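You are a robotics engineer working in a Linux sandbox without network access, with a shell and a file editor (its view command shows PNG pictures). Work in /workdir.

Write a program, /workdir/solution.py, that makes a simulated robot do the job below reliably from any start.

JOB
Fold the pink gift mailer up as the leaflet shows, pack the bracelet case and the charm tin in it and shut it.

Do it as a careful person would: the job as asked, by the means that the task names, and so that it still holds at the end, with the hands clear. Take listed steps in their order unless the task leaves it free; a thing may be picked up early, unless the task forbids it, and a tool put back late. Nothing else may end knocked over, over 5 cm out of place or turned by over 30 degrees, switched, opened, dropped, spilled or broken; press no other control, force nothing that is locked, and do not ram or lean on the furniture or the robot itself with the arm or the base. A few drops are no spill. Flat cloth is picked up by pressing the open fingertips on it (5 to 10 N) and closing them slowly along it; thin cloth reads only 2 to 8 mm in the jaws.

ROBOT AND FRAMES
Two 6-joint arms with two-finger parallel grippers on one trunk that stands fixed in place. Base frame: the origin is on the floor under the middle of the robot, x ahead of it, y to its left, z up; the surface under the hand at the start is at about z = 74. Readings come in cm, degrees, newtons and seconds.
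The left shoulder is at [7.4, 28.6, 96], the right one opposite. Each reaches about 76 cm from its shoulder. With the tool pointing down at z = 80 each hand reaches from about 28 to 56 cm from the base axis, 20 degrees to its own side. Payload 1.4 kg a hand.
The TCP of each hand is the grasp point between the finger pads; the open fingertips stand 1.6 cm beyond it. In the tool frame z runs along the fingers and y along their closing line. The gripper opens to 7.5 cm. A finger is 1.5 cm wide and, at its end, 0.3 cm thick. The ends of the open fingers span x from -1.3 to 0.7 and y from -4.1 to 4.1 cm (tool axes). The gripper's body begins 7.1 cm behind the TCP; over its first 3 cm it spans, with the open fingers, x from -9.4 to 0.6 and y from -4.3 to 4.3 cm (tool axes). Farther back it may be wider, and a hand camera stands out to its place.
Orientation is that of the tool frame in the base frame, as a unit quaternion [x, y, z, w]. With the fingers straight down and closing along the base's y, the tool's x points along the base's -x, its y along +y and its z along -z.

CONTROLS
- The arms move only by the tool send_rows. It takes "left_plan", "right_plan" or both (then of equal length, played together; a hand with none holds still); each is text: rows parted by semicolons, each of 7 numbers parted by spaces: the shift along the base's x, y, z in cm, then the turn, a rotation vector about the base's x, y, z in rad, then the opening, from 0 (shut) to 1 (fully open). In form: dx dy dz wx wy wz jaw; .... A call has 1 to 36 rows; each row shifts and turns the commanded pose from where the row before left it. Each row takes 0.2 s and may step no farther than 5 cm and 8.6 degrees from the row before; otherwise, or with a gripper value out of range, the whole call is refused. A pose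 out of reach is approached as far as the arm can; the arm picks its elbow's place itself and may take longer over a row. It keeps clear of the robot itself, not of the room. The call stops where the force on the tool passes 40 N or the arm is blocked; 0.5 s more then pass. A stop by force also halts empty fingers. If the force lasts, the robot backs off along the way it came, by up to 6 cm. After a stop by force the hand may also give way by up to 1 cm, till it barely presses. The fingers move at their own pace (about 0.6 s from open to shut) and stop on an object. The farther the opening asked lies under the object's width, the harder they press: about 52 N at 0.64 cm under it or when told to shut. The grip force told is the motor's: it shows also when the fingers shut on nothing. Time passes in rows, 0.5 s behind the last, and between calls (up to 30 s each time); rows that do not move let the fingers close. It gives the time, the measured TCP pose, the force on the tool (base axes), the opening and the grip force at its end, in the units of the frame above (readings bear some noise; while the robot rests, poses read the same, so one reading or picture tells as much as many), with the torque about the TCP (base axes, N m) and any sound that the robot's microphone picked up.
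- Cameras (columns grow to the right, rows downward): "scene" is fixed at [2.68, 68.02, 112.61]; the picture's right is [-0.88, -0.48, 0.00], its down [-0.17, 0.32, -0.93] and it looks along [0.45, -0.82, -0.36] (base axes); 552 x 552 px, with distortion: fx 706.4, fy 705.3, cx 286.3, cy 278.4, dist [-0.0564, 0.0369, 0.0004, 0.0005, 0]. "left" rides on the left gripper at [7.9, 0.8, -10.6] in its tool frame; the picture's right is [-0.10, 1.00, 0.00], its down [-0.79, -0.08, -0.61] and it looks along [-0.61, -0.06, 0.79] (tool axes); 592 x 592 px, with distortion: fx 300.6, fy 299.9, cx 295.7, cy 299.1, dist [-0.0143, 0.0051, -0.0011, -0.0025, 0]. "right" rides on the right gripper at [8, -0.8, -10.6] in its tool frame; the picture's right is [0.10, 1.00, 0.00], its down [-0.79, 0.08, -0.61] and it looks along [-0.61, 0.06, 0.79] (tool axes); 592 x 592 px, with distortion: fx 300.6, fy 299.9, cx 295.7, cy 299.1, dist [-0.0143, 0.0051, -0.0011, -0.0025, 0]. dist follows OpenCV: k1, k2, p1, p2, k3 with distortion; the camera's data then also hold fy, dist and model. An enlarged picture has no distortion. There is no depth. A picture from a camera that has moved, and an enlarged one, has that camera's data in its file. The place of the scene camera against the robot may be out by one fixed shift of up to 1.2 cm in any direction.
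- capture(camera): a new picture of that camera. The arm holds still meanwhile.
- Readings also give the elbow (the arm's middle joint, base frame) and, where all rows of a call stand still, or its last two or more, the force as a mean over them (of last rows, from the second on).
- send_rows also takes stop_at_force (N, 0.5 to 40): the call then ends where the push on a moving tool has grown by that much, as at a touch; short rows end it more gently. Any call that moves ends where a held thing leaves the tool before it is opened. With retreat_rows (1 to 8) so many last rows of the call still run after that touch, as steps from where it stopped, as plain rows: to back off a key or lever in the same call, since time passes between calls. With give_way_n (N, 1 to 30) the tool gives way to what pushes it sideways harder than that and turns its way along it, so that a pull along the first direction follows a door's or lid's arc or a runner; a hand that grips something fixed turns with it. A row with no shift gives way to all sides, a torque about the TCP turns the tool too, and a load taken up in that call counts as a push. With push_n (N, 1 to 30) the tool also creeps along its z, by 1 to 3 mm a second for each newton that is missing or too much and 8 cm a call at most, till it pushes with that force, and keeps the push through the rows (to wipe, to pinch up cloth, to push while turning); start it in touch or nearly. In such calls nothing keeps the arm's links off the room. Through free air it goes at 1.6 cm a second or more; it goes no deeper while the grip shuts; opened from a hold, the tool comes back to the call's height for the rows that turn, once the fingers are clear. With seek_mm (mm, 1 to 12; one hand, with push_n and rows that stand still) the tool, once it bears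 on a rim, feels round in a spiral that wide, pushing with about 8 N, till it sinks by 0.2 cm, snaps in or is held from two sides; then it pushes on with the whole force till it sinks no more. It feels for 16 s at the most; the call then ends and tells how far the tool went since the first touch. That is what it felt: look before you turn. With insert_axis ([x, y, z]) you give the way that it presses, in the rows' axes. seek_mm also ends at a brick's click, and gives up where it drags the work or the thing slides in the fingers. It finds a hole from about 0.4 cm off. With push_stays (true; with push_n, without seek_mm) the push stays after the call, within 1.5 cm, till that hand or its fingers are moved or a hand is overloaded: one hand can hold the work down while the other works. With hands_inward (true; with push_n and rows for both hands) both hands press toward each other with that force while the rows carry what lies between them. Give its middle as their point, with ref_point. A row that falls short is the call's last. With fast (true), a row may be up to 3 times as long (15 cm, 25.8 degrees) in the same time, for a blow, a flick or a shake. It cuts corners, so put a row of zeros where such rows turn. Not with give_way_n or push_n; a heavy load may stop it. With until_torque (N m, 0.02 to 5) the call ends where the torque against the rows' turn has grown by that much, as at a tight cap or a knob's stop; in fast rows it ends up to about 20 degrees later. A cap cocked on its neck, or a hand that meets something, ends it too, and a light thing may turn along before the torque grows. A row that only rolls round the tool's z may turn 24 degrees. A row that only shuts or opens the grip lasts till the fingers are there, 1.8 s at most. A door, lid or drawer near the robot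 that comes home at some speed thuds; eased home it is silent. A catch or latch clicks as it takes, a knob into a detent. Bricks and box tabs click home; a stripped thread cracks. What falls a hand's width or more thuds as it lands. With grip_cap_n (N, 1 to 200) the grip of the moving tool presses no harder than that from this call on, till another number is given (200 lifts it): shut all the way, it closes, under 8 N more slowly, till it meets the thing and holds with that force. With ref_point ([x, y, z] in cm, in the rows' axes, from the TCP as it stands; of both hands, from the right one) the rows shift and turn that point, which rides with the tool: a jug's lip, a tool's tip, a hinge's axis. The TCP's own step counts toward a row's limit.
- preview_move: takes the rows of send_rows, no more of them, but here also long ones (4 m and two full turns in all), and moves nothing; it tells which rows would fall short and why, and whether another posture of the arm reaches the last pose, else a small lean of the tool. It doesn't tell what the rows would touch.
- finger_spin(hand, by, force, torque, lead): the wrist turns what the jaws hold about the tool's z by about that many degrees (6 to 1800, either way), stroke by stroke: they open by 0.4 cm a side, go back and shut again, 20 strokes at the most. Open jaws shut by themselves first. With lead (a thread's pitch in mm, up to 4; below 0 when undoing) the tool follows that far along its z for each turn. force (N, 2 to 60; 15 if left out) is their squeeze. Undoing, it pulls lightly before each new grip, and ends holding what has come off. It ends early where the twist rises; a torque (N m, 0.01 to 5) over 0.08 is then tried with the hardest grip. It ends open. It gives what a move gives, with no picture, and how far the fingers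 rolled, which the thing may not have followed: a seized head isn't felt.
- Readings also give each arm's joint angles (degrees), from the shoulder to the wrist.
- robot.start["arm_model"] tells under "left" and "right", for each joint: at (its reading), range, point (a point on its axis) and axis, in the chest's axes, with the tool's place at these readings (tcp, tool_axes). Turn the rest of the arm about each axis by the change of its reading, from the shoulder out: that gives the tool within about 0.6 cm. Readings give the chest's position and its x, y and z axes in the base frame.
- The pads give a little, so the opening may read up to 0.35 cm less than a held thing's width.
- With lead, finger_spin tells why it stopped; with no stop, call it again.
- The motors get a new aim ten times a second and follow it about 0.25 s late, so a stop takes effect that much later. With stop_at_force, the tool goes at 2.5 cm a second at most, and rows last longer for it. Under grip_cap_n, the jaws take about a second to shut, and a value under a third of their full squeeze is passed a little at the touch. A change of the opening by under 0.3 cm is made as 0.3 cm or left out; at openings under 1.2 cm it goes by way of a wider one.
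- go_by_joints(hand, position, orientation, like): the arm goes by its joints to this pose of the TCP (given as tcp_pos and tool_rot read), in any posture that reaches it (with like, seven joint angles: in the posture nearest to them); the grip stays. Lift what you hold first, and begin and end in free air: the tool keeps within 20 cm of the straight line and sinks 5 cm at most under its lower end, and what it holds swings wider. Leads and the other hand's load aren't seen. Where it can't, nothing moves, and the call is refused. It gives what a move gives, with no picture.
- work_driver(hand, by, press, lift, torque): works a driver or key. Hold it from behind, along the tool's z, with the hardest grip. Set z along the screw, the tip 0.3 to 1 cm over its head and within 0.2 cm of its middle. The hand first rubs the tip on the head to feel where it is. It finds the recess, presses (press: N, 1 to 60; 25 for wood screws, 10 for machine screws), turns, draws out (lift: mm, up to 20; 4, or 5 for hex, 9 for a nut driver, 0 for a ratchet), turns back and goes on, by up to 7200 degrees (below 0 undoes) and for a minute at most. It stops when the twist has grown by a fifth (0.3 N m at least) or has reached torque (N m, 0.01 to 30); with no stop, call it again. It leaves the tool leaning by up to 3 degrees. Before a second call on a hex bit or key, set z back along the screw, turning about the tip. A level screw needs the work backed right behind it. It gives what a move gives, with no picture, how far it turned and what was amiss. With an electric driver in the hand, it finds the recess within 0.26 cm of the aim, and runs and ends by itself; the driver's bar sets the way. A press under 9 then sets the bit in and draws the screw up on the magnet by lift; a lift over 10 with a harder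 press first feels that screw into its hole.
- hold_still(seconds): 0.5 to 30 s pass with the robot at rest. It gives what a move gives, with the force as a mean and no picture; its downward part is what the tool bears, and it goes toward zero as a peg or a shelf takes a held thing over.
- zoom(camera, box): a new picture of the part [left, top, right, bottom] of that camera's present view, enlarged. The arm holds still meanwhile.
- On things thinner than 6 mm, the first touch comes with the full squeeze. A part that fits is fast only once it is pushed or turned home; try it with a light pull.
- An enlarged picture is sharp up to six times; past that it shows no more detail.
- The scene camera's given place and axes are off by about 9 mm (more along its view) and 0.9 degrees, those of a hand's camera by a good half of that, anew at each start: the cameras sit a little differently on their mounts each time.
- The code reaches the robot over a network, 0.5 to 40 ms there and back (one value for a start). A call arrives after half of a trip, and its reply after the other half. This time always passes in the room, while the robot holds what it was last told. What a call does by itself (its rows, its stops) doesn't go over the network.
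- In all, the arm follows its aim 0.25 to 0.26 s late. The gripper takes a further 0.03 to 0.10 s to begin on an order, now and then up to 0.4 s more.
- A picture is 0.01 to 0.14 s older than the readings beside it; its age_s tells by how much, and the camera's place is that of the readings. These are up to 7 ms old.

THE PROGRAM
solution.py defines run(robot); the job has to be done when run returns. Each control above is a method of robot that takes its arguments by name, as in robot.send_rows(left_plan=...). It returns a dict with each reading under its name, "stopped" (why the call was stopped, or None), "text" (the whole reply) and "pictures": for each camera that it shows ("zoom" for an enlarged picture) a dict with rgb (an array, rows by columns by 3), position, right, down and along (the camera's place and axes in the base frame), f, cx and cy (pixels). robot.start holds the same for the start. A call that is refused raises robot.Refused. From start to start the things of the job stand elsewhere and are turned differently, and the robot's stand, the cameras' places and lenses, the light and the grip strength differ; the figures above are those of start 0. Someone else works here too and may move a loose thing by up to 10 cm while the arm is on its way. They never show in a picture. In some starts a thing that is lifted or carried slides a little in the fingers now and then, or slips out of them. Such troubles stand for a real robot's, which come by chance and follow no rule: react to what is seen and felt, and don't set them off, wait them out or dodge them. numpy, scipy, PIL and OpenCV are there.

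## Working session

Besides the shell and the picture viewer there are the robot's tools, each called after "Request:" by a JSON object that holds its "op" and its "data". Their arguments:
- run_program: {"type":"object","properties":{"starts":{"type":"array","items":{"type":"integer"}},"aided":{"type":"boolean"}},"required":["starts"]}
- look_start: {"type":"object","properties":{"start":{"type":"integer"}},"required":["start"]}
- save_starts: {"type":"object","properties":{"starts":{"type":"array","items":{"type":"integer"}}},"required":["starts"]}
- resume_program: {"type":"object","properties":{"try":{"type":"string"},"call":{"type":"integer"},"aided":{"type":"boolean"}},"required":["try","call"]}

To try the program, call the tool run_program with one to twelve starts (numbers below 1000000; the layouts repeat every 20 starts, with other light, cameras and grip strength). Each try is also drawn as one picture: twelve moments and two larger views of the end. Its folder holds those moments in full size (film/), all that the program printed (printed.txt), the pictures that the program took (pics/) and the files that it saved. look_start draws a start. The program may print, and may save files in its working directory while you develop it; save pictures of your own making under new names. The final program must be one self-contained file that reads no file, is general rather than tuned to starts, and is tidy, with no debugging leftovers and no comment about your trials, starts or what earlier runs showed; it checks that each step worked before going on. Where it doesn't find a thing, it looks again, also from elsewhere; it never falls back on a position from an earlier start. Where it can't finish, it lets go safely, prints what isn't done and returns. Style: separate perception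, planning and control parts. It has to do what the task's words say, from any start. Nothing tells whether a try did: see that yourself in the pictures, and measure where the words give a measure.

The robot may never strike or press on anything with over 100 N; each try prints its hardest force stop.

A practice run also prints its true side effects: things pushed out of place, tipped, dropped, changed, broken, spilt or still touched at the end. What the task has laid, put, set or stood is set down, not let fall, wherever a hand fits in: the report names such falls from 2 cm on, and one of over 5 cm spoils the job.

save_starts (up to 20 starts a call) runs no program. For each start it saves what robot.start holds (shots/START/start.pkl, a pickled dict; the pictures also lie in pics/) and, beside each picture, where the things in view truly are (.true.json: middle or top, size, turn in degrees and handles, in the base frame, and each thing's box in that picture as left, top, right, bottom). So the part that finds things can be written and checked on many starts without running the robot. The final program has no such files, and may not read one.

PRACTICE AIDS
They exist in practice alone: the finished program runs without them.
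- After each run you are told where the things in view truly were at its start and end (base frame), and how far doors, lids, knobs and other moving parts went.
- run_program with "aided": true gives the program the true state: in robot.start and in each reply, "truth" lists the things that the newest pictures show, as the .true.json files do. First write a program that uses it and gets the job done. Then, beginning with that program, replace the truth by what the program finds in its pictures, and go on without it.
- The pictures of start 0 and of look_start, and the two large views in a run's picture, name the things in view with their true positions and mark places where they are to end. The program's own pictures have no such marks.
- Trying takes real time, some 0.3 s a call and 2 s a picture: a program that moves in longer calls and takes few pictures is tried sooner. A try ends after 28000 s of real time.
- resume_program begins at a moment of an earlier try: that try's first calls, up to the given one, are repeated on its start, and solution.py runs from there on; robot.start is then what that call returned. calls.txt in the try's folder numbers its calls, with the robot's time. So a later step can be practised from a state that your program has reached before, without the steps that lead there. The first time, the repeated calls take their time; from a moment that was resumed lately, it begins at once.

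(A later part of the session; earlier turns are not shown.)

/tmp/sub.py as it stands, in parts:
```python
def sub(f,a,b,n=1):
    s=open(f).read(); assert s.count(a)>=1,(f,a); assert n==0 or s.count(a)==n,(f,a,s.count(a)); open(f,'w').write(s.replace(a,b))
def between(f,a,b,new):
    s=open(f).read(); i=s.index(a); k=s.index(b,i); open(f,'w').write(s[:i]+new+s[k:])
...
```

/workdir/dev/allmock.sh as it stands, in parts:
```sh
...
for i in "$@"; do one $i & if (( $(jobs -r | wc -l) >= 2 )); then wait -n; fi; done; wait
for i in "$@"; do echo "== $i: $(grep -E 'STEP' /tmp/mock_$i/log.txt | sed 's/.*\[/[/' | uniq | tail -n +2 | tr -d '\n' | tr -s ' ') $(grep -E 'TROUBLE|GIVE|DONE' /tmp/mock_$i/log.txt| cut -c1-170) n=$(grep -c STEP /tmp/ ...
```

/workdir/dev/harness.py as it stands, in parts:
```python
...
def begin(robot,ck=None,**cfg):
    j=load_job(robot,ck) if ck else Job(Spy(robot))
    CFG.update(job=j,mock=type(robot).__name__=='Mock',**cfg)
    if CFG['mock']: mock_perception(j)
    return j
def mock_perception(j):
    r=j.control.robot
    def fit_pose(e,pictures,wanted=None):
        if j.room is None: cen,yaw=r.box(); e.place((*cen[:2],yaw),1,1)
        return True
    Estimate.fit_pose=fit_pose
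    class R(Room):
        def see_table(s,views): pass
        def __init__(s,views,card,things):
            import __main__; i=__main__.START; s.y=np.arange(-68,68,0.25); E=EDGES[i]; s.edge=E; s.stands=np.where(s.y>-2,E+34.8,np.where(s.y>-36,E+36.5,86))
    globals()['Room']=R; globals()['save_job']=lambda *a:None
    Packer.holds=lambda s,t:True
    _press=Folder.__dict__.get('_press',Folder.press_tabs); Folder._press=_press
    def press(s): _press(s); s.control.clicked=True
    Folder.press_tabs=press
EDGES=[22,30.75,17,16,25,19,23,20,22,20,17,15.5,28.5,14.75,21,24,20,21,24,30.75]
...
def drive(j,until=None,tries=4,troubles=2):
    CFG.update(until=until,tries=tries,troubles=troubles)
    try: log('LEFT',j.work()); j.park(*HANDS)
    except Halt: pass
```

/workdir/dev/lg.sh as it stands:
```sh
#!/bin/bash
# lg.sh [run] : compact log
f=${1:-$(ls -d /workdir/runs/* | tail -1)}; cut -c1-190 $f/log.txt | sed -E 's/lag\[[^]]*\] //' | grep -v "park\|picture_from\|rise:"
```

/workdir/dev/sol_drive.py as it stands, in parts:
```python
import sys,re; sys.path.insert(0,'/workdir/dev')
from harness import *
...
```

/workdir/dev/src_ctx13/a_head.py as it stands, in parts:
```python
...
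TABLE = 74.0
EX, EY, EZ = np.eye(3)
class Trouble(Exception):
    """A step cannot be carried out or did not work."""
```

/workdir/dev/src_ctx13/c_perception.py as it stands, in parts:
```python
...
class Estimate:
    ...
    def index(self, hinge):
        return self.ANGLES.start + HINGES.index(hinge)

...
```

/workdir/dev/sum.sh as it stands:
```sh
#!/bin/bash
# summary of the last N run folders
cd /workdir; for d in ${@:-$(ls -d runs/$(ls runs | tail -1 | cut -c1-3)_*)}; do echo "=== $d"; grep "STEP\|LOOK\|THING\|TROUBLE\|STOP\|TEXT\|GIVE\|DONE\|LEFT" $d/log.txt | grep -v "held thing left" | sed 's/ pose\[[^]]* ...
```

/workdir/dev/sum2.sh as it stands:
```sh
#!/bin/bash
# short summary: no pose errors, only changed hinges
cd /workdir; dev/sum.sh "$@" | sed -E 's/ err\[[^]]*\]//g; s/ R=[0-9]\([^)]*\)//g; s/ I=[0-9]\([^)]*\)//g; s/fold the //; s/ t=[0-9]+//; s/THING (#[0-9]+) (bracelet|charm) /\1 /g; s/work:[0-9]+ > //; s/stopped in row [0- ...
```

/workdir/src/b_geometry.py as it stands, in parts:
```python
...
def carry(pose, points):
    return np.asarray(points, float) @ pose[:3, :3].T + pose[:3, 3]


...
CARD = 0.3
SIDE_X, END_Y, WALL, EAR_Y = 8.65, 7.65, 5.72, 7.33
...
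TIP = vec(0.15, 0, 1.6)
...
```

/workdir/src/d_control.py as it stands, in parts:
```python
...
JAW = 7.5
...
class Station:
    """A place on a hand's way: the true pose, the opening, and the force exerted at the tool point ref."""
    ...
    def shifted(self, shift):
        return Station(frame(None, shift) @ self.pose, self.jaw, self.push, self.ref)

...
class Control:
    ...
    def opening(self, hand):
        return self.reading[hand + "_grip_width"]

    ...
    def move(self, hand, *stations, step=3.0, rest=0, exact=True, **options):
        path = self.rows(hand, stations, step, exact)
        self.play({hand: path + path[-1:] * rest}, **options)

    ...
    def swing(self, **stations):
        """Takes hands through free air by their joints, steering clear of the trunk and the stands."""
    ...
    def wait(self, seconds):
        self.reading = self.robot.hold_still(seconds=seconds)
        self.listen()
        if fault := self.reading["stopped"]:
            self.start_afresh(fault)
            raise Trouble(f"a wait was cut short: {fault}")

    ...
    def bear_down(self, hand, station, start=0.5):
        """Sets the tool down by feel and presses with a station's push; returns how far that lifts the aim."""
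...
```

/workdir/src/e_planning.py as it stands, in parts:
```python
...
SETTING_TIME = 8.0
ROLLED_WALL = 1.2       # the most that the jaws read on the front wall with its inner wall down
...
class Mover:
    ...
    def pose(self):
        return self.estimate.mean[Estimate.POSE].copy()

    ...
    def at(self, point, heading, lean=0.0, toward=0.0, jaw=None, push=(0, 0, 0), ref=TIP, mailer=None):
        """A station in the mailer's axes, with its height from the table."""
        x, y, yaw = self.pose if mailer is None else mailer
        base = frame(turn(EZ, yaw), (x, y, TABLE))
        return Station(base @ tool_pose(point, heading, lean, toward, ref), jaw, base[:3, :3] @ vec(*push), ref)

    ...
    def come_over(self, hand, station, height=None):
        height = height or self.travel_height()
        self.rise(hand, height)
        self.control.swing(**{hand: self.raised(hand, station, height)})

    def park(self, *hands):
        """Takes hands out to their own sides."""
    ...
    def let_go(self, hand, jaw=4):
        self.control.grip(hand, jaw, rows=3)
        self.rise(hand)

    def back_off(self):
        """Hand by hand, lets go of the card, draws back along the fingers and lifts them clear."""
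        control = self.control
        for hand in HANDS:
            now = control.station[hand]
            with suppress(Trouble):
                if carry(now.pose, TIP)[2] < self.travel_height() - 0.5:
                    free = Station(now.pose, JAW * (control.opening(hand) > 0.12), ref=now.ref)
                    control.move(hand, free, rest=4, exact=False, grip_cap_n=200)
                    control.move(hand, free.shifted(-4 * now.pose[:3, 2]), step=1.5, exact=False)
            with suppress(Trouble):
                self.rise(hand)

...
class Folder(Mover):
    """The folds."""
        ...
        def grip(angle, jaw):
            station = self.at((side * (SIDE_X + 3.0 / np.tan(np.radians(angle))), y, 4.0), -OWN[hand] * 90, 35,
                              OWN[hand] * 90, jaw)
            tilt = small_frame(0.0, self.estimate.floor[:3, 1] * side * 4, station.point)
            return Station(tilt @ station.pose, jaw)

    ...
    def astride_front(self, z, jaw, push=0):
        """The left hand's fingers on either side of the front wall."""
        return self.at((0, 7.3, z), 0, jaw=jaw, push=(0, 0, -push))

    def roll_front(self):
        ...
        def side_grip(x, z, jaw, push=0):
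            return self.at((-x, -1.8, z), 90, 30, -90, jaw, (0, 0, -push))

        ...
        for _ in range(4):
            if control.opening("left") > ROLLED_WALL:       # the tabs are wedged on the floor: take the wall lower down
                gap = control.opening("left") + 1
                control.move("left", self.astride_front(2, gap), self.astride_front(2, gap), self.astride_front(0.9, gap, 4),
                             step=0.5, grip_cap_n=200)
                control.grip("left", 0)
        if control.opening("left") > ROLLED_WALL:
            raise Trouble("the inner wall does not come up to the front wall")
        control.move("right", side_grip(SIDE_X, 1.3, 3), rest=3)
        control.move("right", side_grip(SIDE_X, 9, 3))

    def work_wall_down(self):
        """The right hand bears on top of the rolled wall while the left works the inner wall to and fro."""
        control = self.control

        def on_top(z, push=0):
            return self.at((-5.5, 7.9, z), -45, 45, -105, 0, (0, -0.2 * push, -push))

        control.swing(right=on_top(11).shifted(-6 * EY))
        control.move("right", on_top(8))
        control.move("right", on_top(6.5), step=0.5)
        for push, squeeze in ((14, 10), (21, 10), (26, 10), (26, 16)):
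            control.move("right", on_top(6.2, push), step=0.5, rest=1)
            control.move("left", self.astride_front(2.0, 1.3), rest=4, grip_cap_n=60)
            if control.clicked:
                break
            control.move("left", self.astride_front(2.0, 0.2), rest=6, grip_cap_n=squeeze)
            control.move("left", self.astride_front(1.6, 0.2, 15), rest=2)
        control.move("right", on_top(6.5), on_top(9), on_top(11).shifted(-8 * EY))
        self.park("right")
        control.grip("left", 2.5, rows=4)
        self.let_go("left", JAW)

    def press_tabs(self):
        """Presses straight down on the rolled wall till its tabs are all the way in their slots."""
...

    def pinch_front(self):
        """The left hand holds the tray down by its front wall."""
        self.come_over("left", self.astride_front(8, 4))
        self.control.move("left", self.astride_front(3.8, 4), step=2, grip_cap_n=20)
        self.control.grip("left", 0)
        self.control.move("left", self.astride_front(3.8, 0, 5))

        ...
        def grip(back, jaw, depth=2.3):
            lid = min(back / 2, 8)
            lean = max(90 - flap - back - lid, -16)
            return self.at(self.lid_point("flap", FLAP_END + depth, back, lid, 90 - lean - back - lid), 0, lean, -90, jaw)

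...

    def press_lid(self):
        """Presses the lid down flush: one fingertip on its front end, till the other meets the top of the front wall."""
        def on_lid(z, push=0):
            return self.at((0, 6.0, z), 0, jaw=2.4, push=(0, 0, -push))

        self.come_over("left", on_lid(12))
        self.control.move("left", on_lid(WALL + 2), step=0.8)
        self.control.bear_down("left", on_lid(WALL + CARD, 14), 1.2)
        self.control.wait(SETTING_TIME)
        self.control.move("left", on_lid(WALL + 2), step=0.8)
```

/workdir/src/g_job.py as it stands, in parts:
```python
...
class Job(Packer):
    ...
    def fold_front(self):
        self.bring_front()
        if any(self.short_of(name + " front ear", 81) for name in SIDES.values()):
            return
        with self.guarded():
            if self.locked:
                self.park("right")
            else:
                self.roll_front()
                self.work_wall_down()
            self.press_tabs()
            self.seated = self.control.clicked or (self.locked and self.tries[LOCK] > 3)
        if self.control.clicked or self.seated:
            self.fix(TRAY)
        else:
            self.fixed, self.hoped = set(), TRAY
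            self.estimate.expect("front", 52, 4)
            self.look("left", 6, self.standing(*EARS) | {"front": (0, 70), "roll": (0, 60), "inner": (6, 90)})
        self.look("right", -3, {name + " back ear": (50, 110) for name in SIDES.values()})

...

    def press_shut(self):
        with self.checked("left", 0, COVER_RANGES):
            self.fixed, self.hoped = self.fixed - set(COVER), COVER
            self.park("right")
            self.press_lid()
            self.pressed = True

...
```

```bash
cd /workdir; W=260 dev/sum2.sh | sed -E 's/ [RI]=[0-9]+\([^)]*\)//g' | grep -E "==|TROUBLE|STOP|GIVE|DONE|FAILED|NOT SEEN|SHOWS False" | grep -v "held thing"; for s in 121 122 123 124 127 128 132 133; do echo $s $(grep STEP runs/075_start$s/log.txt | sed -E 's/STEP #[0-9]+ //; s/ +t=.*//' | sort | uniq -c | awk '$1>1' | tr -s ' ' | tr '\n' ';'); done
```

```text
=== runs/075_start121
#876 press the lid home [38.6 6.3 0.5] |#894 SHOWS True B=88 L=92 Fl=88 fW=94 nW=94 |DONE #894 t=1604 |LEFT None
=== runs/075_start122
#127 lift the inner wall [32.1 6.3 2.1] | STOP 144 (left hand):  40 N [3.6, -1.3, 4.2] [1.2, -0.4, 0.0] |TROUBLE #144 stopped in row 3 (left hand): the force on the tool passed its limit at 40 N (the readin guarded:160 > checked:171 > lift_inner:82 > lift_edge
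#915 press the lid home [40. 7. 2.9] |#936 SHOWS True B=88 L=92 Fl=88 fW=94 nW=95 |DONE #936 t=1597 |LEFT None
=== runs/075_start123
#936 press the lid home [39.4 7. 0.9] |#954 SHOWS True B=88 L=92 Fl=88 fW=96 nW=98 |DONE #954 t=1651 |LEFT None
=== runs/075_start124
#850 press the lid home [39.5 7. 1.2] |#867 SHOWS True B=88 L=92 Fl=88 fW=94 nW=94 |DONE #867 t=1509 |LEFT None
=== runs/075_start127
#864 press the lid home [39.3 6.9 1.6] |#882 SHOWS True B=88 L=92 Fl=88 fW=96 nW=96 |DONE #882 t=1528 |LEFT None
=== runs/075_start128
#760 press the lid home [38.8 7.4 0.2] |#781 SHOWS True B=88 L=93 Fl=87 fW=95 nW=98 |DONE #781 t=1396 |LEFT None
=== runs/075_start132
#323 roll the front wall and lock its tabs [40.3 9. 2.1] | STOP 343 (right hand):  40 N (the reading [-0.4, 0.1, 0.2] [3.0, 3.0, 4.8] |TROUBLE #343 stopped in row 2 (right hand): the force on the tool passed its limit at 40 N (the readi guarded:160 > fold_fron
#368 roll the front wall and lock its tabs [42.7 9.3 0.7] |#452 SHOWS False F=51 R=39 I=73 fS=81 fFE=88 nS=82 nFE=86 |#452 F=51(+2.2) fBE=90 nBE=91(+2.6) |#457 fBE=90 nBE=91
#457 roll the front wall and lock its tabs [43.4 9.1 0.6] | STOP 473 (left hand):  44 N [-2.8, 1.9, 12.7] [-1.2, -2.2, 6.5] |TROUBLE #473 stopped in row 5 (left hand): the force on the tool passed its limit at 44 N (the readin guarded:160 > fold_front:122 > ro
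#895 press the lid home [39.5 7.2 -0.6] |#914 SHOWS True B=88 L=92 Fl=88 fW=96 nW=92 |DONE #914 t=1695 |LEFT None
=== runs/075_start133
#986 press the lid home [39.5 6.3 1.3] |#1004 SHOWS True B=88 L=92 Fl=88 fW=95 nW=96 |DONE #1004 t=1702 |LEFT None
121 2 fold the far back ear; 2 fold the far front ear; 2 fold the far side; 2 pack the bracelet case;
122 2 fold the near back ear; 2 lift the inner wall;
123 2 pack the bracelet case;
124 2 fold the far back ear; 2 pack the bracelet case;
127 2 fold the far back ear;
128
132 2 fold the near wing; 3 pack the bracelet case; 4 roll the front wall and lock its tabs;
133 3 pack the charm tin;
```

```bash
cd /workdir; dev/lg.sh runs/075_start132 | sed -n '/STEP #323/,/STEP #457/p' | sed -E 's/ (fS|nS|B)=-?[0-9]+//g' | cut -c1-135 | head -100
```

```text
STEP #323 roll the front wall and lock its tabs  t=627 [40.3  9.   2.1]
  #324 come_over:120  l[-0.1 21.8 9.2] F[-6. -3. 0.] | 
  #325 come_over:120  r[-9.6 -2.4 8.9] F[5. 5. -2.] w3.98 g0 | 
  #326 roll_front:413  r[-9.4 -2.2 1.5] F[1. -1. 3.] w3.98 g0 | 
  #327 roll_front:414  r[-8.4 -1.7 1.3] F[-2. -1. 2.] w0.20 g60 box 42.5 8.9 74.2 y2 t0 |
  #328 roll_front:415  r[-8.7 -2.1 0.8] F[-0. 1. 21.] w0.20 g36 | 
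  #329 roll_front:417  l[-0.3 21.6 2.4] F[-3. -0. 1.] | 
  #330 roll_front:418  l[-0.3 18.8 1.3] F[4. 8. -3.] | R=3 I=14
  #331 roll_front:419  l[-0.1 9. 9.4] F[4. 3. -2.] w2.99 g0 box 42.6 8.8 74.1 y1 t0 | F=72 R=7 I=18 nFE=88
  #332 roll_front:421  l[-0.1 6.4 9.3] F[4. 3. -0.] w3.26 g0 | F=89 fFE=89 nFE=90
  #333 roll_front:421  l[-0.1 4.8 9.1] F[1. 3. 5.] w4.96 g0 | F=90 R=14 I=26 fFE=92
  #334 roll_front:421  l[-0.1 4.1 8.2] F[-4. 1. 6.] w5.41 g2 | R=26 I=32 fFE=93
  #335 roll_front:426  l[-0. 4. 7.] F[-1. -1. 4.] w5.13 g3 | R=41 I=34 fFE=96
  #336 roll_front:426  l[0. 4. 5.9] F[5. -1. 3.] w4.90 g2 | R=35 I=61 fFE=94
  #337 roll_front:426  l[-0.1 4. 5.1] F[-0. 2. 11.] w4.62 g2 | R=29 I=84 fFE=93 nFE=90
  #338 roll_front:426  l[-0. 3.9 4.1] F[-2. -0. 12.] w4.01 g2 | I=96
  #339 roll_front:426  l[-0. 4.8 3.5] F[-2. -3. 9.] w2.99 g6 | F=89 R=32 I=107 fFE=90
  #340 roll_front:426  l[-0.1 5.5 3.1] F[-4. -2. 8.] w2.55 g18 box 42.6 9.0 74.1 y2 t0 | R=36 I=113
  #341 roll_front:427  l[-0. 6.8 2.9] F[-5. 2. 7.] w2.18 g8 | R=41 I=115
  #342 roll_front:428  l[-0.1 7.2 2.3] F[-2. 1. 9.] w0.92 g15 | F=90 R=55 I=122
  STOP 343 stopped in row 2 (right hand): the force on the tool passed its limit at 40 N (the reading [-0.4, 0.1, 0.2] [3.0, 3.0, 4.8]
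  #343 roll_front:437  r[-9.2 -2.4 0.5] F[3. 3. 5.] w2.01 g0 | R=58 I=121
TROUBLE #343 a move was cut short: stopped in row 2 (right hand): the force on the tool passed its limit at 40 N (the readi guarded:160
  #344 back_off:151  l[-0.1 7. 2.4] F[1. -1. 1.] | F=86 R=36 I=97 nFE=89
  #345 back_off:152  l[0.1 7.1 6. ] F[-1. -0. -3.] | F=52 R=26 I=69 fFE=87 nFE=85
  #347 back_off:151  r[-9.5 -2.2 0.5] F[-3. -2. 6.] box 44.4 9.3 74.1 y0 t0 | F=50
  #348 back_off:152  r[-8.8 -4.2 3.6] F[3. 5. -3.] | 
LOOK #358 SHOWS False F=50 R=26 I=69 fFE=87 nFE=85
LOOK #358 left ok pose[42.7  8.8  0.5] err[-1.8 -0.4  0.5] F=50(+13.6) R=26(-2.0) I=69(-38.8) fBE=91(+2.1) nBE=91(+3.5)
LOOK #364 right FAILED pose[42.7  8.8  0.5] err[-1.8 -0.4  0.5] F=50(+13.6) I=69(-38.8) fBE=91(+2.1) nBE=91(+3.5)
LOOK #368 right ok pose[42.7  9.3  0.7] err[-1.8  0.1  0.7] F=50(+14.6) I=69(-35.5) fBE=91(-0.4) nBE=91(+0.2)
STEP #368 roll the front wall and lock its tabs  t=711 [42.7  9.3  0.7]
  #369 come_over:120  l[0. 21.7 13.3] F[-8. -4. 0.] | 
  #370 come_over:120  r[-9.4 -2.2 13.4] F[5. 6. 1.] w3.94 g0 | 
  #371 roll_front:413  r[-9.4 -2.1 1.7] F[1. -1. 4.] w3.94 g0 | 
  #372 roll_front:414  r[-8.7 -1.9 1.4] F[-4. -3. 2.] w0.20 g59 box 44.6 9.2 74.1 y0 t0 | nFE=87
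  #373 roll_front:415  r[-9. -2.2 0.9] F[-1. -0. 23.] w0.20 g36 | 
  #374 roll_front:423  l[-0.4 16.4 2.5] F[-0. 0. 2.] | 
  #375 roll_front:424  l[-0.4 8.7 2.3] F[-1. 3. -2.] | F=66 nFE=88
  #376 roll_front:426  l[-0.2 4.3 6.3] F[0. -1. 1.] w5.03 g1 | F=81 R=24 I=79 fFE=98 nFE=89
  #377 roll_front:426  l[-0.2 4. 5.8] F[2. -1. 4.] w5.03 g3 | F=86 fFE=106
  #378 roll_front:426  l[-0.2 3.5 5.3] F[-6. 1. 13.] w4.76 g6 | F=90 R=21 I=82 fFE=112 nFE=90
  #379 roll_front:426  l[-0.4 3.6 5. ] F[1. 6. 25.] w4.25 g26 | R=13 I=93 nFE=113
  #380 roll_front:426  l[-0.5 4.2 4.6] F[-0. 3. 27.] w3.81 g46 | R=2 I=108 fFE=108 nFE=109
  #381 roll_front:426  l[-0.2 6.2 2.6] F[2. -3. 2.] w2.38 g2 | R=42 I=126 fFE=90 nFE=90
  STOP 382 stopped in row 4 (left hand): the held thing left the tool; the commanded pose is now the  [-1.1, -0.2, 0.6] [-2.5, -2.2, 6.
  #383 roll_front:427  l[-0.1 7.1 2.5] F[3. -3. 3.] w1.29 g6 | R=46 I=125
  #384 roll_front:428  l[-0.1 7.3 2.2] F[-6. 1. 8.] w0.82 g39 | R=58 I=122
  #385 roll_front:437  r[-8.9 -1.9 1.1] F[-0. -0. 2.] w3.03 g0 box 44.6 9.2 74.2 y0 t1 | R=59
  #386 roll_front:438  r[-8.5 -1.6 8.4] F[0. 1. -3.] w3.03 g0 | I=121
  #388 work_wall_down:447  r[-5.7 1.7 10.6] F[3. 3. -1.] | 
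  #389 work_wall_down:448  r[-5.9 7.6 8.1] F[-3. -4. 2.] | 
  #390 work_wall_down:449  r[-5.7 7.8 6.6] F[-5. -4. 4.] | 
  #391 work_wall_down:451  r[-5.8 7.6 5.8] F[2. 0. 14.] | 
  #392 work_wall_down:452  l[-0. 7.2 2. ] F[3. -2. 1.] w1.33 g1 box 44.7 9.3 74.2 y0 t0 | I=115
  #393 work_wall_down:455  l[-0. 7.3 2. ] F[-5. 1. 1.] w0.88 g12 box 44.7 9.3 74.2 y0 t1 | R=60 I=119
  #394 work_wall_down:456  l[-0.1 7.3 1.5] F[1. -1. 17.] w0.88 g13 box 44.7 9.3 74.2 y0 t0 | 
  #395 work_wall_down:451  r[-6.1 7.4 5.2] F[-1. 1. 23.] box 44.7 9.3 74.2 y0 t1 | R=64 I=116
  #396 work_wall_down:452  l[0.1 7.1 1.7] F[5. -2. -4.] w1.33 g1 box 44.7 9.3 74.2 y0 t0 | I=110
  #397 work_wall_down:455  l[0.1 7.3 1.7] F[-7. 1. -0.] w0.85 g36 | R=65 I=114
  #398 work_wall_down:456  l[0.2 7.4 1.4] F[-4. 1. 14.] w0.85 g36 | 
  #399 work_wall_down:451  r[-6.2 7.2 4.7] F[2. 7. 23.] | 
  #400 work_wall_down:452  l[0.1 7.2 1.7] F[2. -1. -4.] w1.26 g1 | R=69 I=109
  #401 work_wall_down:455  l[0.1 7.2 1.7] F[-9. 2. -2.] w1.05 g9 | 
  #402 work_wall_down:456  l[0.1 7.3 1.3] F[-2. -1. 12.] w1.05 g9 | 
  #403 work_wall_down:451  r[-6.2 7.1 4.7] F[-1. 3. 22.] | 
  #404 work_wall_down:452  l[0. 7.3 1.7] F[1. -0. -4.] w1.33 g0 | 
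  #405 work_wall_down:455  l[0. 7.1 1.8] F[-6. 1. -0.] w0.99 g24 | 
  #406 work_wall_down:456  l[0.1 7.2 1.5] F[-1. -0. 15.] w0.99 g24 | 
  #407 work_wall_down:457  r[-5.1 -0. 10.9] F[4. 3. -3.] box 44.8 8.5 74.3 y3 t1 | R=73 I=107
  #410 work_wall_down:459  l[0.3 7.1 0.8] F[-0. -1. 5.] w2.52 g1 box 44.9 9.7 74.1 y2 t0 | F=89 R=59 I=104
  #411 let_go:140  l[0.3 7.3 0.6] F[0. -1. 2.] | F=58 R=40 I=70 fFE=85 nFE=85
  #414 come_over:120  l[-0. 7.4 13.4] F[7. -3. -0.] w2.07 g0 | 
  #415 press_tabs:471  l[-0.1 7.7 7.6] F[-0. 0. 2.] | 
  #416 press_tabs:472  l[-0.2 7.6 7.1] F[0. -0. 3.] | 
  #417 press_tabs:472  l[-0.1 7.6 6.8] F[-0. 1. 3.] | fFE=84
  #418 press_tabs:472  l[-0.1 7.8 6.8] F[-2. 1. 6.] | F=50 fFE=82
  #419 press_tabs:472  l[-0.1 8. 6.7] F[-0. 0. 8.] | F=48 fFE=80
  #420 press_tabs:472  l[-0.1 8.2 6.6] F[-1. -0. 12.] box 45.3 9.2 74.3 y0 t1 |
  #421 press_tabs:472  l[-0.1 8.1 6.4] F[-1. -0. 24.] | I=72
  #422 press_tabs:472  l[-0.2 8. 6.3] F[-2. 1. 26.] box 45.3 9.2 74.2 y0 t0 |
  #424 press_tabs:475  l[-0.1 7.5 7. ] F[0. -0. -4.] box 45.3 9.2 74.2 y1 t0 | F=52 fFE=88 nFE=87
  #425 press_tabs:471  l[-0.3 8. 7.2] F[6. -3. -1.] |
  #426 press_tabs:472  l[-0.2 8. 7. ] F[1. -2. 1.] | 
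  #427 press_tabs:472  l[-0.2 8. 6.8] F[-1. -0. 3.] | 
  #428 press_tabs:472  l[-0.2 8.1 6.6] F[-1. -0. 5.] | F=50 fFE=86 nFE=85
  #429 press_tabs:472  l[-0.2 8.4 6.5] F[-2. -0. 8.] | F=48 fFE=82 nFE=81
  #430 press_tabs:472  l[-0.2 8.5 6.4] F[-0. -0. 9.] box 45.3 9.2 74.2 y1 t1 | F=46 I=73 fFE=80 nFE=80
  #431 press_tabs:472  l[-0.3 8.5 6.1] F[2. -1. 22.] box 45.3 9.2 74.4 y1 t2 | 
  #432 press_tabs:472  l[-0.3 8.6 6.1] F[1. 0. 24.] box 45.3 9.3 74.6 y1 t3 | 
  #433 press_tabs:472  l[-0.3 8.7 6. ] F[-0. 1. 26.] box 45.3 9.3 74.6 y1 t4 | 
  #435 press_tabs:475  l[-0. 8. 7.] F[-0. 0. -2.] box 45.3 9.2 74.2 y1 t0 | F=47 R=42 I=72 fFE=85 nFE=85
  #436 press_tabs:471  l[0.2 7.1 7.4] F[-6. 4. 1.] | 
  #437 press_tabs:472  l[0. 7.2 7.1] F[0. 0. 3.] | 
  #438 press_tabs:472  l[0. 7.2 6.9] F[1. -1. 4.] | 
  #439 press_tabs:472  l[0.1 7.6 6.8] F[4. -2. 7.] | F=43 fFE=80 nFE=79
  #440 press_tabs:472  l[0. 7.7 6.7] F[-1. 1. 10.] | I=73
  #441 press_tabs:472  l[-0. 7.5 6.4] F[1. -1. 25.] | R=40 I=75 fFE=81 nFE=81
  #442 press_tabs:472  l[-0.1 7.2 6.3] F[-0. -0. 25.] | F=46 fFE=85 nFE=85
  #443 press_tabs:472  l[-0. 6.6 5.8] F[-3. 1. 21.] | F=51 I=80 fFE=95 nFE=94
```

```bash
cd /workdir; dev/lg.sh runs/075_start132 | sed -n '/STEP #457/,/far wing/p' | sed -E 's/ (fS|nS|B)=-?[0-9]+//g' | cut -c1-135 | grep -v "F\[[^]]* [0-9]\.\] | $" | head -90
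```

```text
STEP #457 roll the front wall and lock its tabs  t=856 [43.4  9.1  0.6]
  #459 come_over:120  r[-9.5 -2.2 8.9] F[5. 5. -2.] w3.94 g0 | 
  #460 roll_front:413  r[-9.4 -2.1 1.8] F[1. -1. 3.] w3.94 g0 | 
  #461 roll_front:414  r[-8.4 -1.7 1.5] F[-2. -2. 2.] w0.20 g36 box 45.6 9.3 74.1 y0 t0 | fFE=88
  #462 roll_front:415  r[-8.8 -2.1 1. ] F[0. 1. 22.] w0.24 g36 | 
  #464 roll_front:424  l[-0.2 8.8 2.2] F[7. 5. -2.] | F=68 R=38 I=67 fFE=92 nFE=88
  #465 roll_front:426  l[-0.1 4.5 6. ] F[6. 1. 1.] w5.24 g1 | F=80 R=34 I=71 fFE=106 nFE=89
  #466 roll_front:426  l[-0. 4.1 5.7] F[2. -0. 3.] w4.96 g2 | F=85 fFE=115
  #467 roll_front:426  l[-0.1 3.7 5.2] F[2. 0. 11.] w4.83 g9 | F=89 R=33 I=73 fFE=121
  #468 roll_front:426  l[-0.2 3.8 4.9] F[-2. 3. 22.] w4.22 g21 | F=91 R=28 I=80 fFE=123 nFE=113
  #469 roll_front:426  l[-0.3 4.5 4.5] F[-1. 4. 27.] w3.64 g36 | R=4 I=107 fFE=117 nFE=109
  #470 roll_front:426  l[-0.4 4.9 4.4] F[-1. 3. 29.] w3.43 g47 | R=-6 I=118 fFE=114 nFE=106
  #471 roll_front:427  l[-0.5 6.1 4.1] F[3. 3. 29.] w3.54 g12 | F=90 R=4 I=110 fFE=113
  #472 roll_front:428  l[-0.5 6.1 3.9] F[1. 2. 32.] w3.47 g15 | I=111 fFE=110 nFE=105
  STOP 473 stopped in row 5 (left hand): the force on the tool passed its limit at 44 N (the readings [-2.8, 1.9, 12.7] [-1.2, -2.2, 6.
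  #473 roll_front:432  l[-0.2 5.8 4.2] F[-3. 2. 13.] w4.45 g0 | R=17 I=100 fFE=109 nFE=92
TROUBLE #473 a move was cut short: stopped in row 5 (left hand): the force on the tool passed its limit at 44 N (the readin guarded:160
  #474 back_off:151  l[-0.2 5.7 4.4] F[1. 0. 1.] | F=71 I=73 fFE=87 nFE=88
  #475 back_off:152  l[-0.4 6.5 7. ] F[1. -0. -3.] | F=52 nFE=87
  #477 back_off:151  r[-8.6 -1.8 1.2] F[-5. -5. 2.] | nFE=85
  #478 back_off:152  r[-8.4 -3.8 4.3] F[5. 4. -2.] | 
LOOK #487 SHOWS False F=52 R=18 I=73 fFE=87 nFE=85
LOOK #487 left ok pose[43.9  8.8 -0. ] err[-1.8 -0.5 -0. ] F=52(-3.6) R=18(+18.5) I=73(-15.2) fFE=87(+2.8) fBE=90(+2.5) nBE=91(+4.0)
LOOK #492 right ok pose[43.9  9.2 -0.1] err[-1.8 -0.1 -0.1] F=52(-3.7) R=18(+18.2) I=73(-15.2) fFE=87(+2.7) fBE=90(-0.5) nFE=85(+4.0) n
STEP #492 roll the front wall and lock its tabs  t=920 [43.9  9.2 -0.1]
  #494 come_over:120  r[-9.3 -2.3 11.3] F[6. 5. -0.] w3.98 g0 | 
  #495 roll_front:413  r[-9.5 -2. 1.7] F[-0. -1. 3.] w3.98 g0 | 
  #496 roll_front:414  r[-8.6 -1.8 1.4] F[-3. -2. 2.] w0.20 g59 box 45.9 9.3 74.2 y-1 t0 | nFE=87
  #497 roll_front:415  r[-8.9 -2.1 0.8] F[-1. -1. 22.] w0.20 g37 box 46.0 9.3 74.1 y0 t0 | 
  #499 roll_front:424  l[-0.2 8.6 2.4] F[6. 5. -3.] | F=71 nFE=88
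  #500 roll_front:426  l[-0. 4.5 6.3] F[-1. 2. 3.] w5.64 g45 box 46.0 9.2 74.1 y-1 t0 | F=69 R=-4 I=109
  #501 roll_front:426  l[-0.1 4.2 5.9] F[-2. 2. 8.] w5.54 g53 | F=72 R=-8 I=113 fFE=92
  #502 roll_front:426  l[-0.1 4.2 5. ] F[-0. 2. 15.] w4.83 g10 | F=74 R=10 I=108 fFE=97 nFE=98
  #503 roll_front:426  l[-0.1 4.1 4.5] F[-3. 6. 19.] w4.45 g35 | F=81 R=-4 I=121 fFE=102 nFE=103
  #504 roll_front:426  l[-0.1 4.5 4.4] F[-1. 7. 22.] w4.35 g52 | F=82 R=-7 I=124
  #505 roll_front:426  l[-0.1 4.8 4.3] F[-1. 5. 22.] w4.32 g51 | 
  #506 roll_front:427  l[-0.2 6. 4.1] F[-0. 5. 26.] w4.45 g14 | F=83 R=1 I=117
  #507 roll_front:428  l[-0.3 6. 3.7] F[1. 2. 29.] w4.42 g16 | F=84
  #508 roll_front:432  l[-0.5 6.1 3. ] F[5. 2. 37.] w5.44 g0 | R=11 I=109 fFE=103
  #509 roll_front:434  l[-0.6 6.2 2.9] F[-0. 2. 37.] w3.30 g58 | F=88 R=-8 I=136 fFE=96 nFE=90
  #510 roll_front:432  l[-0. 6.9 0.9] F[-2. -1. 3.] w4.32 g0 | R=30 I=123 fFE=90
  #511 roll_front:434  l[-0. 7.4 0.6] F[-7. 1. 0.] w0.82 g59 box 46.0 9.2 74.4 y-1 t2 | F=90 R=57
  #512 roll_front:437  r[-9.1 -2. 1. ] F[4. 4. -2.] w2.99 g0 box 46.2 9.3 74.5 y-1 t2 | I=122
  #513 roll_front:438  r[-8.5 -1.3 8.7] F[-1. -0. -3.] w2.99 g0 | 
  #514 work_wall_down:447  r[-5.7 1.7 10.4] F[3. 3. -2.] box 46.2 9.3 74.5 y0 t2 | R=58
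  #517 work_wall_down:451  r[-5.9 7.7 5.8] F[-2. -3. 19.] | 
  #518 work_wall_down:452  l[0.1 7.2 1.7] F[-0. -0. -4.] w1.43 g0 box 46.2 9.3 74.2 y0 t0 | I=116
  #519 work_wall_down:455  l[0.1 7.3 1.8] F[-7. 2. 0.] w0.88 g20 box 46.2 9.3 74.2 y0 t1 | R=60 I=120
  #520 work_wall_down:456  l[0.2 7.4 1.4] F[5. -1. 16.] w0.88 g20 box 46.2 9.3 74.2 y0 t0 | 
  #521 work_wall_down:451  r[-6. 7.5 5.2] F[-0. 0. 23.] box 46.2 9.3 74.2 y0 t1 | R=61 I=119
  #522 work_wall_down:452  l[0.2 7.2 1.6] F[0. -0. -4.] w1.29 g1 | I=114
  #523 work_wall_down:455  l[0.2 7.4 1.7] F[7. -2. -0.] w0.88 g24 | R=63 I=117
  #524 work_wall_down:456  l[0.2 7.4 1.3] F[4. -1. 15.] w0.85 g24 | 
  #525 work_wall_down:451  r[-6.1 7.3 4.6] F[3. 6. 23.] box 46.2 9.3 74.2 y0 t0 |
  #526 work_wall_down:452  l[0.2 7.2 1.7] F[0. -0. -4.] w1.26 g1 | I=112
  #527 work_wall_down:455  l[0.1 7.2 1.7] F[7. -2. -0.] w0.88 g20 | R=78 I=102
  #528 work_wall_down:456  l[0.1 7.3 1.4] F[3. -0. 16.] w0.88 g20 | R=79 I=101
  #529 work_wall_down:451  r[-6.1 7.1 4.5] F[-0. 3. 23.] | 
  #530 work_wall_down:452  l[-0.1 7.3 1.8] F[4. -1. -3.] w1.29 g0 | I=100
  #531 work_wall_down:455  l[-0.1 7.3 1.8] F[-7. 2. -0.] w0.88 g28 | 
  #532 work_wall_down:456  l[-0.1 7.3 1.5] F[1. -0. 15.] w0.88 g29 | 
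  TEXT 533 heard: click, click
  #533 work_wall_down:457  r[-5.1 0.1 10.9] F[4. 3. -3.] | 
  #536 work_wall_down:459  l[0.4 7.2 0.7] F[-2. 0. 4.] w2.48 g0 | F=90 R=78
  #539 come_over:120  l[-0.2 7.4 11.4] F[7. -4. -0.] w1.53 g0 | 
  #547 press_tabs:472  l[-0.3 7.6 5.6] F[-1. -1. 26.] | R=82 I=99
  #549 press_tabs:475  l[0.1 7.4 7. ] F[-1. -0. -2.] | 
LOOK #555 right ok pose[44.4  9.2 -0.4] err[-1.8 -0.1 -0.4] R=81(+4.6) I=98(-4.4) fBE=90(-0.3) nBE=91(-0.7)
STEP #555 fold the far wing  t=1038 [44.4  9.2 -0.4]
```

```bash
cd /workdir; for s in 121 122 124 132; do echo == $s; tac runs/075_start$s/log.txt | sed '/press_tabs/q' | tac | grep -E "^  #.* R=" | sed -E 's/ [lr]\[.*\| / /; s/ (fS|nS|B|L|Fl|fW|nW|fBE|nBE|fFE|nFE|I|F)=-?[0-9]+\??//g' | tr '\n' ';' | tr -s ' '; echo; done
```

```text
== 121
 #543 press_tabs:475 R=89; #564 let_go:140 R=88; #853 close_lid:566 R=85; #857 close_lid:570 R=84;
== 122
 #532 press_tabs:475 R=88; #552 let_go:140 R=86; #877 lift_lid:509 R=86; #894 close_lid:566 R=84; #897 close_lid:569 R=83;
== 124
 #459 press_tabs:475 R=89; #480 let_go:140 R=88; #812 lift_lid:509 R=87; #828 close_lid:566 R=85; #835 close_lid:572 R=84;
== 132
 #714 fold_over:357 R=81; #874 close_lid:566 R=78; #877 close_lid:569 R=77;
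```

```bash
cd /workdir; cat > /tmp/ed4.py <<'E'
import sys; sys.path.insert(0,'/workdir/dev')
from sub import *
sub(E,'''        control.move("right", side_grip(SIDE_X, 1.3, 3), rest=3)
''','''        control.move("right", side_grip(SIDE_X, 1.5, 0), rest=2)
        control.grip("right", 3, rows=3)
''')
between(E,"    def work_wall_down(self):","    def pinch_front(self):",'''    def wall_stays(self):
        """Whether the inner wall stays down by itself: the left jaws open a little, and shut on it very lightly."""
        self.control.move("left", self.astride_front(2.0, 2.4), rest=6, grip_cap_n=60)
        self.control.grip("left", 0.2, rows=8, grip_cap_n=3)
        return self.control.opening("left") < ROLLED_WALL + 0.3

    def work_wall_down(self):
        """The right hand bears on top of the rolled wall while the left works the inner wall to and fro over its slots."""
        control = self.control

        def on_top(z, push=0, y=7.9):
            return self.at((-5.5, y, z), -45, 45, -105, 0, (0, -0.2 * push, -push))

        control.swing(right=on_top(11).shifted(-6 * EY))
        for y, pushes in ((7.9, (14, 21, 26, 26)), (8.2, (21, 26, 29)), (7.7, (21, 26, 30)), (8.4, (21, 27, 31))):
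            control.move("right", on_top(8, y=y))
            control.move("right", on_top(6.5, y=y), step=0.5)
            for push in pushes:
                control.move("right", on_top(6.2, push, y), step=0.5, rest=1)
                control.move("left", self.astride_front(2.0, 1.3), rest=4, grip_cap_n=60)
                control.move("left", self.astride_front(2.0, 0.2), rest=6, grip_cap_n=10)
                control.move("left", self.astride_front(1.6, 0.2, 15), rest=2)
                if control.clicked:
                    break
            control.grip("left", 0.2, rows=2, grip_cap_n=40)
            control.move("right", on_top(6.5, y=y), on_top(9, y=y), step=1)
            if control.clicked or self.wall_stays():
                break
            control.move("left", self.astride_front(1.8, 0.2), rest=6, grip_cap_n=30)
        else:
            raise Trouble("the tabs do not go into their slots")
        control.move("right", on_top(11).shifted(-8 * EY))
        self.park("right")
        control.move("left", self.astride_front(2.0, 2.5), rest=3, grip_cap_n=60)
        self.let_go("left", 4)

    def press_front(self, *places):
        """Presses straight down on the front wall's top, at one y after another till its tabs are home."""
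        control = self.control

        def on_top(y, z, push=0):
            return self.at((0, y, z), -90, 10, -90, 0, (0, 0, -push))

        self.come_over("left", on_top(places[0], 9))
        for y in places:
            control.move("left", on_top(y, 7.6), step=1, grip_cap_n=200)
            control.bear_down("left", on_top(y, WALL + CARD, 28), 1.2)
            control.wait(SETTING_TIME / 2)
            slipped_off = carry(control.pose("left"), TIP)[2] < TABLE + WALL - 0.9
            control.move("left", on_top(y, 7.6), step=1)
            if control.clicked and not slipped_off:
                break

''')
s=open(E).read(); i=s.index("\n    def press_lid(self):"); open(E,'w').write(s[:i])
sub(J,"            self.press_tabs()\n","            self.press_front(7.6, 8.1, 7.2)\n")
sub(J,"            self.press_lid()\n","            self.press_front(7.1, 7.5)\n")
sub(J,'''    def press_shut(self):
''','''    def press_shut(self):
        """Presses on the lid's front end and the wall beside it, so that the lid lies flush with its flap and wings all in."""
''')
sub(E,"free = Station(now.pose, JAW * (control.opening(hand) > 0.12), ref=now.ref)","free = Station(now.pose, min(control.opening(hand) + 2.5, JAW) * (control.opening(hand) > 0.12), ref=now.ref)")
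sub('/workdir/dev/harness.py','''Folder.press_tabs); Folder._press=_press
    def press(s): _press(s); s.control.clicked=True
    Folder.press_tabs=press''','''Folder.press_front); Folder._press=_press
    def press(s,*a): _press(s,*a); s.control.clicked=True
    Folder.press_front=press''')
E
python3 /tmp/ed4.py; tail -5 src/e_planning.py; cat > solution.py <<'E'
import sys,re; sys.path.insert(0,'/workdir/dev')
from harness import *
def run(robot):
    drive(begin(robot,'/workdir/runs/075_start132/ck_323.pkl',override=False),until='wing',tries=5,troubles=0)
E
NL=4 dev/allmock.sh 4 2>&1 | tail -5
```

```text
        for angle in (80, 84):
            control.move("right", astride(angle, 8), step=0.6)
        control.wait(4)
        control.move("right", astride(80, 0), step=0.6)
        control.move("right", astride(80, 0).shifted((0, -1.5, 0)), astride(80, 0).shifted((0, -5, 8)), step=1.5)
== 4: [45.8 0.4 -3. ][38. 6. 0.][40. 6. 0.] DONE #679 t=941 n=18
```

Request:
{"op": "resume_program", "data": {"try": "075_start132", "call": 323, "aided": true}}

```text
start 132: the program ran to its end; ended at 750 s after 70 calls; force stops 1, the hardest at 40 N; side effects: none; picture: runs/076_start132/film.png
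truly, at the start (base frame, cm): pink gift mailer middle [45.3, 4.5, 74.1], turned 160.0 degrees; bracelet case middle [61.5, -47.0, 74.9], turned 59.0 degrees; pink gift mailer inside top [45.2, 4.3, 74.3], turned 160.0 degrees; charm tin middle [42.8, 44.7, 74.8], turned 98.0 degrees; pink gift mailer right front ear middle [37.9, 18.0, 74.1], turned to -0.0 degrees (shut 90.0, open 0.0); pink gift mailer right side middle [34.4, 8.4, 74.1], turned to -0.0 degrees (shut 90.0, open 0.0); pink gift mailer lid flap middle [35.2, -23.8, 74.1], turned to 0.0 degrees (shut 90.0, open 0.0); pink gift mailer right back ear middle [31.0, -1.3, 74.1], turned to 0.0 degrees (shut 90.0, open 0.0); pink gift mailer front wall middle [48.8, 14.4, 74.1], turned to -0.0 degrees (shut 90.0, open 0.0); pink gift mailer wall top middle [49.9, 17.4, 74.1], turned to -0.0 degrees (shut 90.0, open 0.0); pink gift mailer inner wall middle [50.9, 20.4, 74.1], turned to -0.0 degrees (shut 90.0, open 0.0); pink gift mailer back wall middle [41.8, -5.4, 74.1], turned to -0.0 degrees (shut 90.0, open 0.0); pink gift mailer lid middle [38.4, -14.8, 74.1], turned to -0.0 degrees (shut 90.0, open 0.0); pink gift mailer right lid wing middle [28.5, -11.7, 74.1], turned to 0.0 degrees (shut 90.0, open 0.0); pink gift mailer left lid wing middle [48.1, -18.6, 74.1], turned to 0.0 degrees (shut 90.0, open 0.0); pink gift mailer left front ear middle [59.6, 10.3, 74.1], turned to -0.0 degrees (shut 90.0, open 0.0)
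truly, at the end (base frame, cm): pink gift mailer middle [42.5, 8.9, 74.1], turned -178.0 degrees; bracelet case middle [61.5, -47.0, 74.9], turned 59.0 degrees; pink gift mailer inside top [42.5, 8.8, 74.3], turned -178.0 degrees; charm tin middle [42.8, 44.7, 74.8], turned 98.0 degrees; pink gift mailer wall top middle [42.2, 16.3, 79.9], turned to 89.2 degrees (shut 90.0, open 0.0); pink gift mailer left back ear middle [48.6, 1.9, 77.0], turned to 90.7 degrees (shut 90.0, open 0.0); pink gift mailer right back ear middle [37.1, 1.5, 77.0], turned to 91.5 degrees (shut 90.0, open 0.0); pink gift mailer left side middle [51.2, 9.3, 77.0], turned to 89.2 degrees (shut 90.0, open 0.0); pink gift mailer inner wall middle [42.3, 15.9, 77.0], turned to 90.1 degrees (shut 90.0, open 0.0); pink gift mailer right side middle [33.9, 8.6, 77.0], turned to 89.2 degrees (shut 90.0, open 0.0); pink gift mailer front wall middle [42.2, 16.6, 77.0], turned to 89.5 degrees (shut 90.0, open 0.0); pink gift mailer left front ear middle [48.0, 16.5, 77.0], turned to 89.6 degrees (shut 90.0, open 0.0); pink gift mailer back wall middle [43.0, -1.6, 74.1], turned to -0.0 degrees (shut 90.0, open 0.0); pink gift mailer right front ear middle [36.5, 16.0, 77.0], turned to 89.6 degrees (shut 90.0, open 0.0); pink gift mailer lid middle [43.4, -11.6, 74.1], turned to 0.0 degrees (shut 90.0, open 0.0); pink gift mailer left lid wing middle [53.7, -11.5, 74.2], turned to 0.2 degrees (shut 90.0, open 0.0)
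truly, parts that move: pink gift mailer right front ear turns from 90 (shut) to 0 (open) degrees: -0 at the start, -5 to 162.4 on the way, 89.6 at the end; pink gift mailer right side turns from 90 (shut) to 0 (open) degrees: -0 at the start, -0.7 to 137.2 on the way, 89.2 at the end; pink gift mailer lid flap turns from 90 (shut) to 0 (open) degrees: 0 at the start, 0 to 0.1 on the way, 0.1 at the end; pink gift mailer right back ear turns from 90 (shut) to 0 (open) degrees: 0 at the start, -5 to 166.4 on the way, 91.5 at the end; pink gift mailer front wall turns from 90 (shut) to 0 (open) degrees: -0 at the start, -0.2 to 90.5 on the way, 89.5 at the end; pink gift mailer wall top turns from 90 (shut) to 0 (open) degrees: -0 at the start, -0 to 90.5 on the way, 89.2 at the end; pink gift mailer inner wall turns from 90 (shut) to 0 (open) degrees: -0 at the start, -0.6 to 121.3 on the way, 90.1 at the end; pink gift mailer back wall turns from 90 (shut) to 0 (open) degrees: -0 at the start, -1.6 to 0.3 on the way, -0 at the end
Could not roll the front wall and lock its tabs: a move was cut short: stopped in row 15 (right hand): the force on the tool passed its limit at 40 N (the readings are from after the stop); the commanded pose is now the measured one.
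```

```bash
cd /workdir; dev/lg.sh | sed -E 's/ (fS|nS|B)=-?[0-9]+//g' | cut -c1-135 | sed -n '20,100p'
```

```text
  #342 roll_front:428  l[-0. 7. 2.6] F[-2. 1. 13.] w0.88 g16 | R=57
  #343 roll_front:437  r[-8.7 -1.7 1.3] F[-1. -1. -1.] w0.20 g36 | R=60 I=120
  #344 roll_front:438  r[-8.8 -1.8 1.2] F[2. 1. -2.] w3.03 g0 box 42.4 8.8 74.2 y2 t1 | 
  #345 roll_front:439  r[-8.4 -1.4 8.8] F[1. -0. -3.] w3.03 g0 | 
  #346 work_wall_down:454  r[-5.8 1.6 10.6] F[3. 3. -1.] |
  #347 work_wall_down:456  r[-5.7 7.7 8.1] F[-4. -3. 3.] |
  #348 work_wall_down:457  r[-5.7 7.8 6.7] F[0. -0. 2.] | 
  #349 work_wall_down:459  r[-5.8 7.6 5.7] F[-1. -3. 19.] | R=61 I=118
  #350 work_wall_down:460  l[0. 7.1 2.3] F[-0. -0. 2.] w1.29 g2 | R=63 I=111
  #351 work_wall_down:461  l[-0. 7.2 2.3] F[1. -0. 2.] w0.92 g6 | R=64 I=115
  #352 work_wall_down:462  l[0. 7.3 1.4] F[-2. 1. 11.] w0.92 g7 | 
  #353 work_wall_down:459  r[-6. 7.4 5.1] F[-1. -1. 24.] box 42.4 8.9 74.4 y2 t2 | R=66 I=114
  #354 work_wall_down:460  l[0.1 7.1 1.9] F[1. -1. -4.] w1.33 g1 box 42.4 8.9 74.3 y2 t1 | I=108
  #355 work_wall_down:461  l[0.1 7.3 2. ] F[-3. 0. 0.] w0.88 g22 | R=68 I=112
  #356 work_wall_down:462  l[0.2 7.3 1.7] F[-3. 0. 15.] w0.88 g22 | 
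  #357 work_wall_down:459  r[-6.1 7.1 4.6] F[-1. 3. 25.] box 42.5 8.9 74.2 y2 t0 | R=79 I=101
  #358 work_wall_down:460  l[0. 7.3 1.9] F[1. -1. -3.] w1.29 g0 | I=100
  #359 work_wall_down:461  l[0. 7.2 1.9] F[7. -3. -1.] w0.88 g27 | I=101
  #360 work_wall_down:462  l[0.1 7.3 1.6] F[3. -1. 15.] w0.88 g27 | 
  #361 work_wall_down:459  r[-6.2 7. 4.6] F[-1. 2. 25.] | 
  #362 work_wall_down:460  l[0. 7.3 1.9] F[1. -1. -4.] w1.29 g1 | I=100
  TEXT 363 heard: click, click
  #363 work_wall_down:461  l[0. 7.3 1.9] F[-6. 2. -1.] w0.88 g29 | R=80
  #364 work_wall_down:462  l[0.1 7.2 1.6] F[1. -0. 15.] w0.88 g29 | 
  #365 work_wall_down:465  l[0.1 7.3 1.7] F[-5. 1. 15.] w0.88 g41 | 
  #366 work_wall_down:466  r[-5.4 8. 8.8] F[-0. 0. -4.] | 
  #367 work_wall_down:472  r[-5.2 -0. 10.9] F[3. 3. -3.] | 
  #370 work_wall_down:474  l[0.1 7.4 2. ] F[3. -1. -3.] w2.48 g0 | R=79
  #371 let_go:140  l[0. 7.4 2. ] F[5. -2. -3.] w3.98 g0 | 
  #373 come_over:120  l[-0.1 7.4 9.4] F[3. -1. -0.] | 
  #374 press_front:486  l[-0.3 7.6 8.1] F[0. 1. 3.] | 
  #375 press_front:487  l[-0.2 7.5 7.6] F[0. 0. 2.] | 
  #376 press_front:487  l[-0.2 7.6 7.2] F[-2. 2. 2.] | 
  #377 press_front:487  l[-0.1 7.5 6.9] F[-1. 0. 3.] | 
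  #378 press_front:487  l[-0.1 7.5 6.6] F[-0. 1. 3.] | 
  #379 press_front:487  l[-0.1 7.6 6.4] F[-2. -1. 3.] | 
  #380 press_front:487  l[-0.1 7.5 6.1] F[0. -0. 4.] | 
  #381 press_front:487  l[-0.1 7.6 6. ] F[-0. 0. 7.] | 
  #382 press_front:487  l[-0. 7.8 6. ] F[-5. -1. 12.] box 42.5 8.9 74.4 y2 t2 | 
  #383 press_front:487  l[-0.1 7.5 5.7] F[-2. 0. 23.] box 42.5 8.9 74.2 y2 t0 | R=82 I=97
  #384 press_front:487  l[-0.1 7.5 5.7] F[-2. 1. 25.] | R=84 I=95
  #385 press_front:487  l[-0.1 7.5 5.6] F[-2. -1. 26.] | R=87 I=94
  #386 press_front:487  l[-0.2 7.4 5.6] F[-0. -0. 26.] | R=89 I=91
  #388 press_front:490  l[0.1 7.3 7.4] F[0. 0. -3.] | I=90
  STOP 393 stopped in row 15 (right hand): the force on the tool passed its limit at 40 N (the readin [0.7, -0.3, -0.4] [-1.3, -0.7, -3
```

```bash
cd /workdir; tail -9 runs/076_start132/log.txt | cut -c1-330; grep -n "#55[0-5] " runs/075_start132/log.txt | cut -c1-200
```

```text
  #385 press_front:487  l[-0.1 7.5 5.6] lag[-0.1 -0.1 -0.3] F[-2. -1. 26.] | R=87 I=94 nS=89
  #386 press_front:487  l[-0.2 7.4 5.6] lag[-0.2 -0.2 -0.2] F[-0. -0. 26.] | R=89 I=91
  #388 press_front:490  l[0.1 7.3 7.4] lag[0.1 -0.3 -0.2] F[0. 0. -3.] | I=90 B=-0
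  #389 rise:115  l[0.3 7.3 11.5] lag[0.3 -0.3 -0.4] F[1. -1. -3.] | 
  #390 park:128  l[-10.4 29.7 18.2] lag[-0.2 0.2 0.2] F[5. 2. 0.] | 
  #391 picture_from:196  r[0.4 -3.1 3. ] lag[0.4 -0.1 0. ] F[-4. -4. -1.] | 
  STOP 393 stopped in row 15 (right hand): the force on the tool passed its limit at 40 N (the readin [0.7, -0.3, -0.4] [-1.3, -0.7, -3.5]
  #393 picture_from:196  r[2.7 -2. 16.9] lag[0. -0. 0.] F[-1. -1. -4.] | 
TROUBLE #393 a move was cut short: stopped in row 15 (right hand): the force on the tool passed its limit at 40 N (the read work:238 > fold_front:132 > look:212 > picture_from:196 > swing:252 > play:202
500:  #550 rise:115  l[0.2 7.4 11.5] lag[0.2 -0.2 -0.4] F[1. -1. -2.] | 
501:  #551 park:128  l[-15.1 29. 17.9] lag[-0.1 0.2 -0.1] F[5. 0. 1.] | 
502:  #552 picture_from:196  r[-0.1 -3.6 3. ] lag[-0.1 -0.6 -0. ] F[-6. -5. -1.] | 
503:  #554 picture_from:196  r[0.8 -2.8 3.2] lag[-0.2 0.2 0.2] F[-6. -4. -1.] | 
504:LOOK #555 right ok pose[44.4  9.2 -0.4] err[-1.8 -0.1 -0.4] R=81(+4.6) I=98(-4.4) fBE=90(-0.3) nBE=91(-0.7)
505:STEP #555 fold the far wing  t=1038 [44.4  9.2 -0.4]
```

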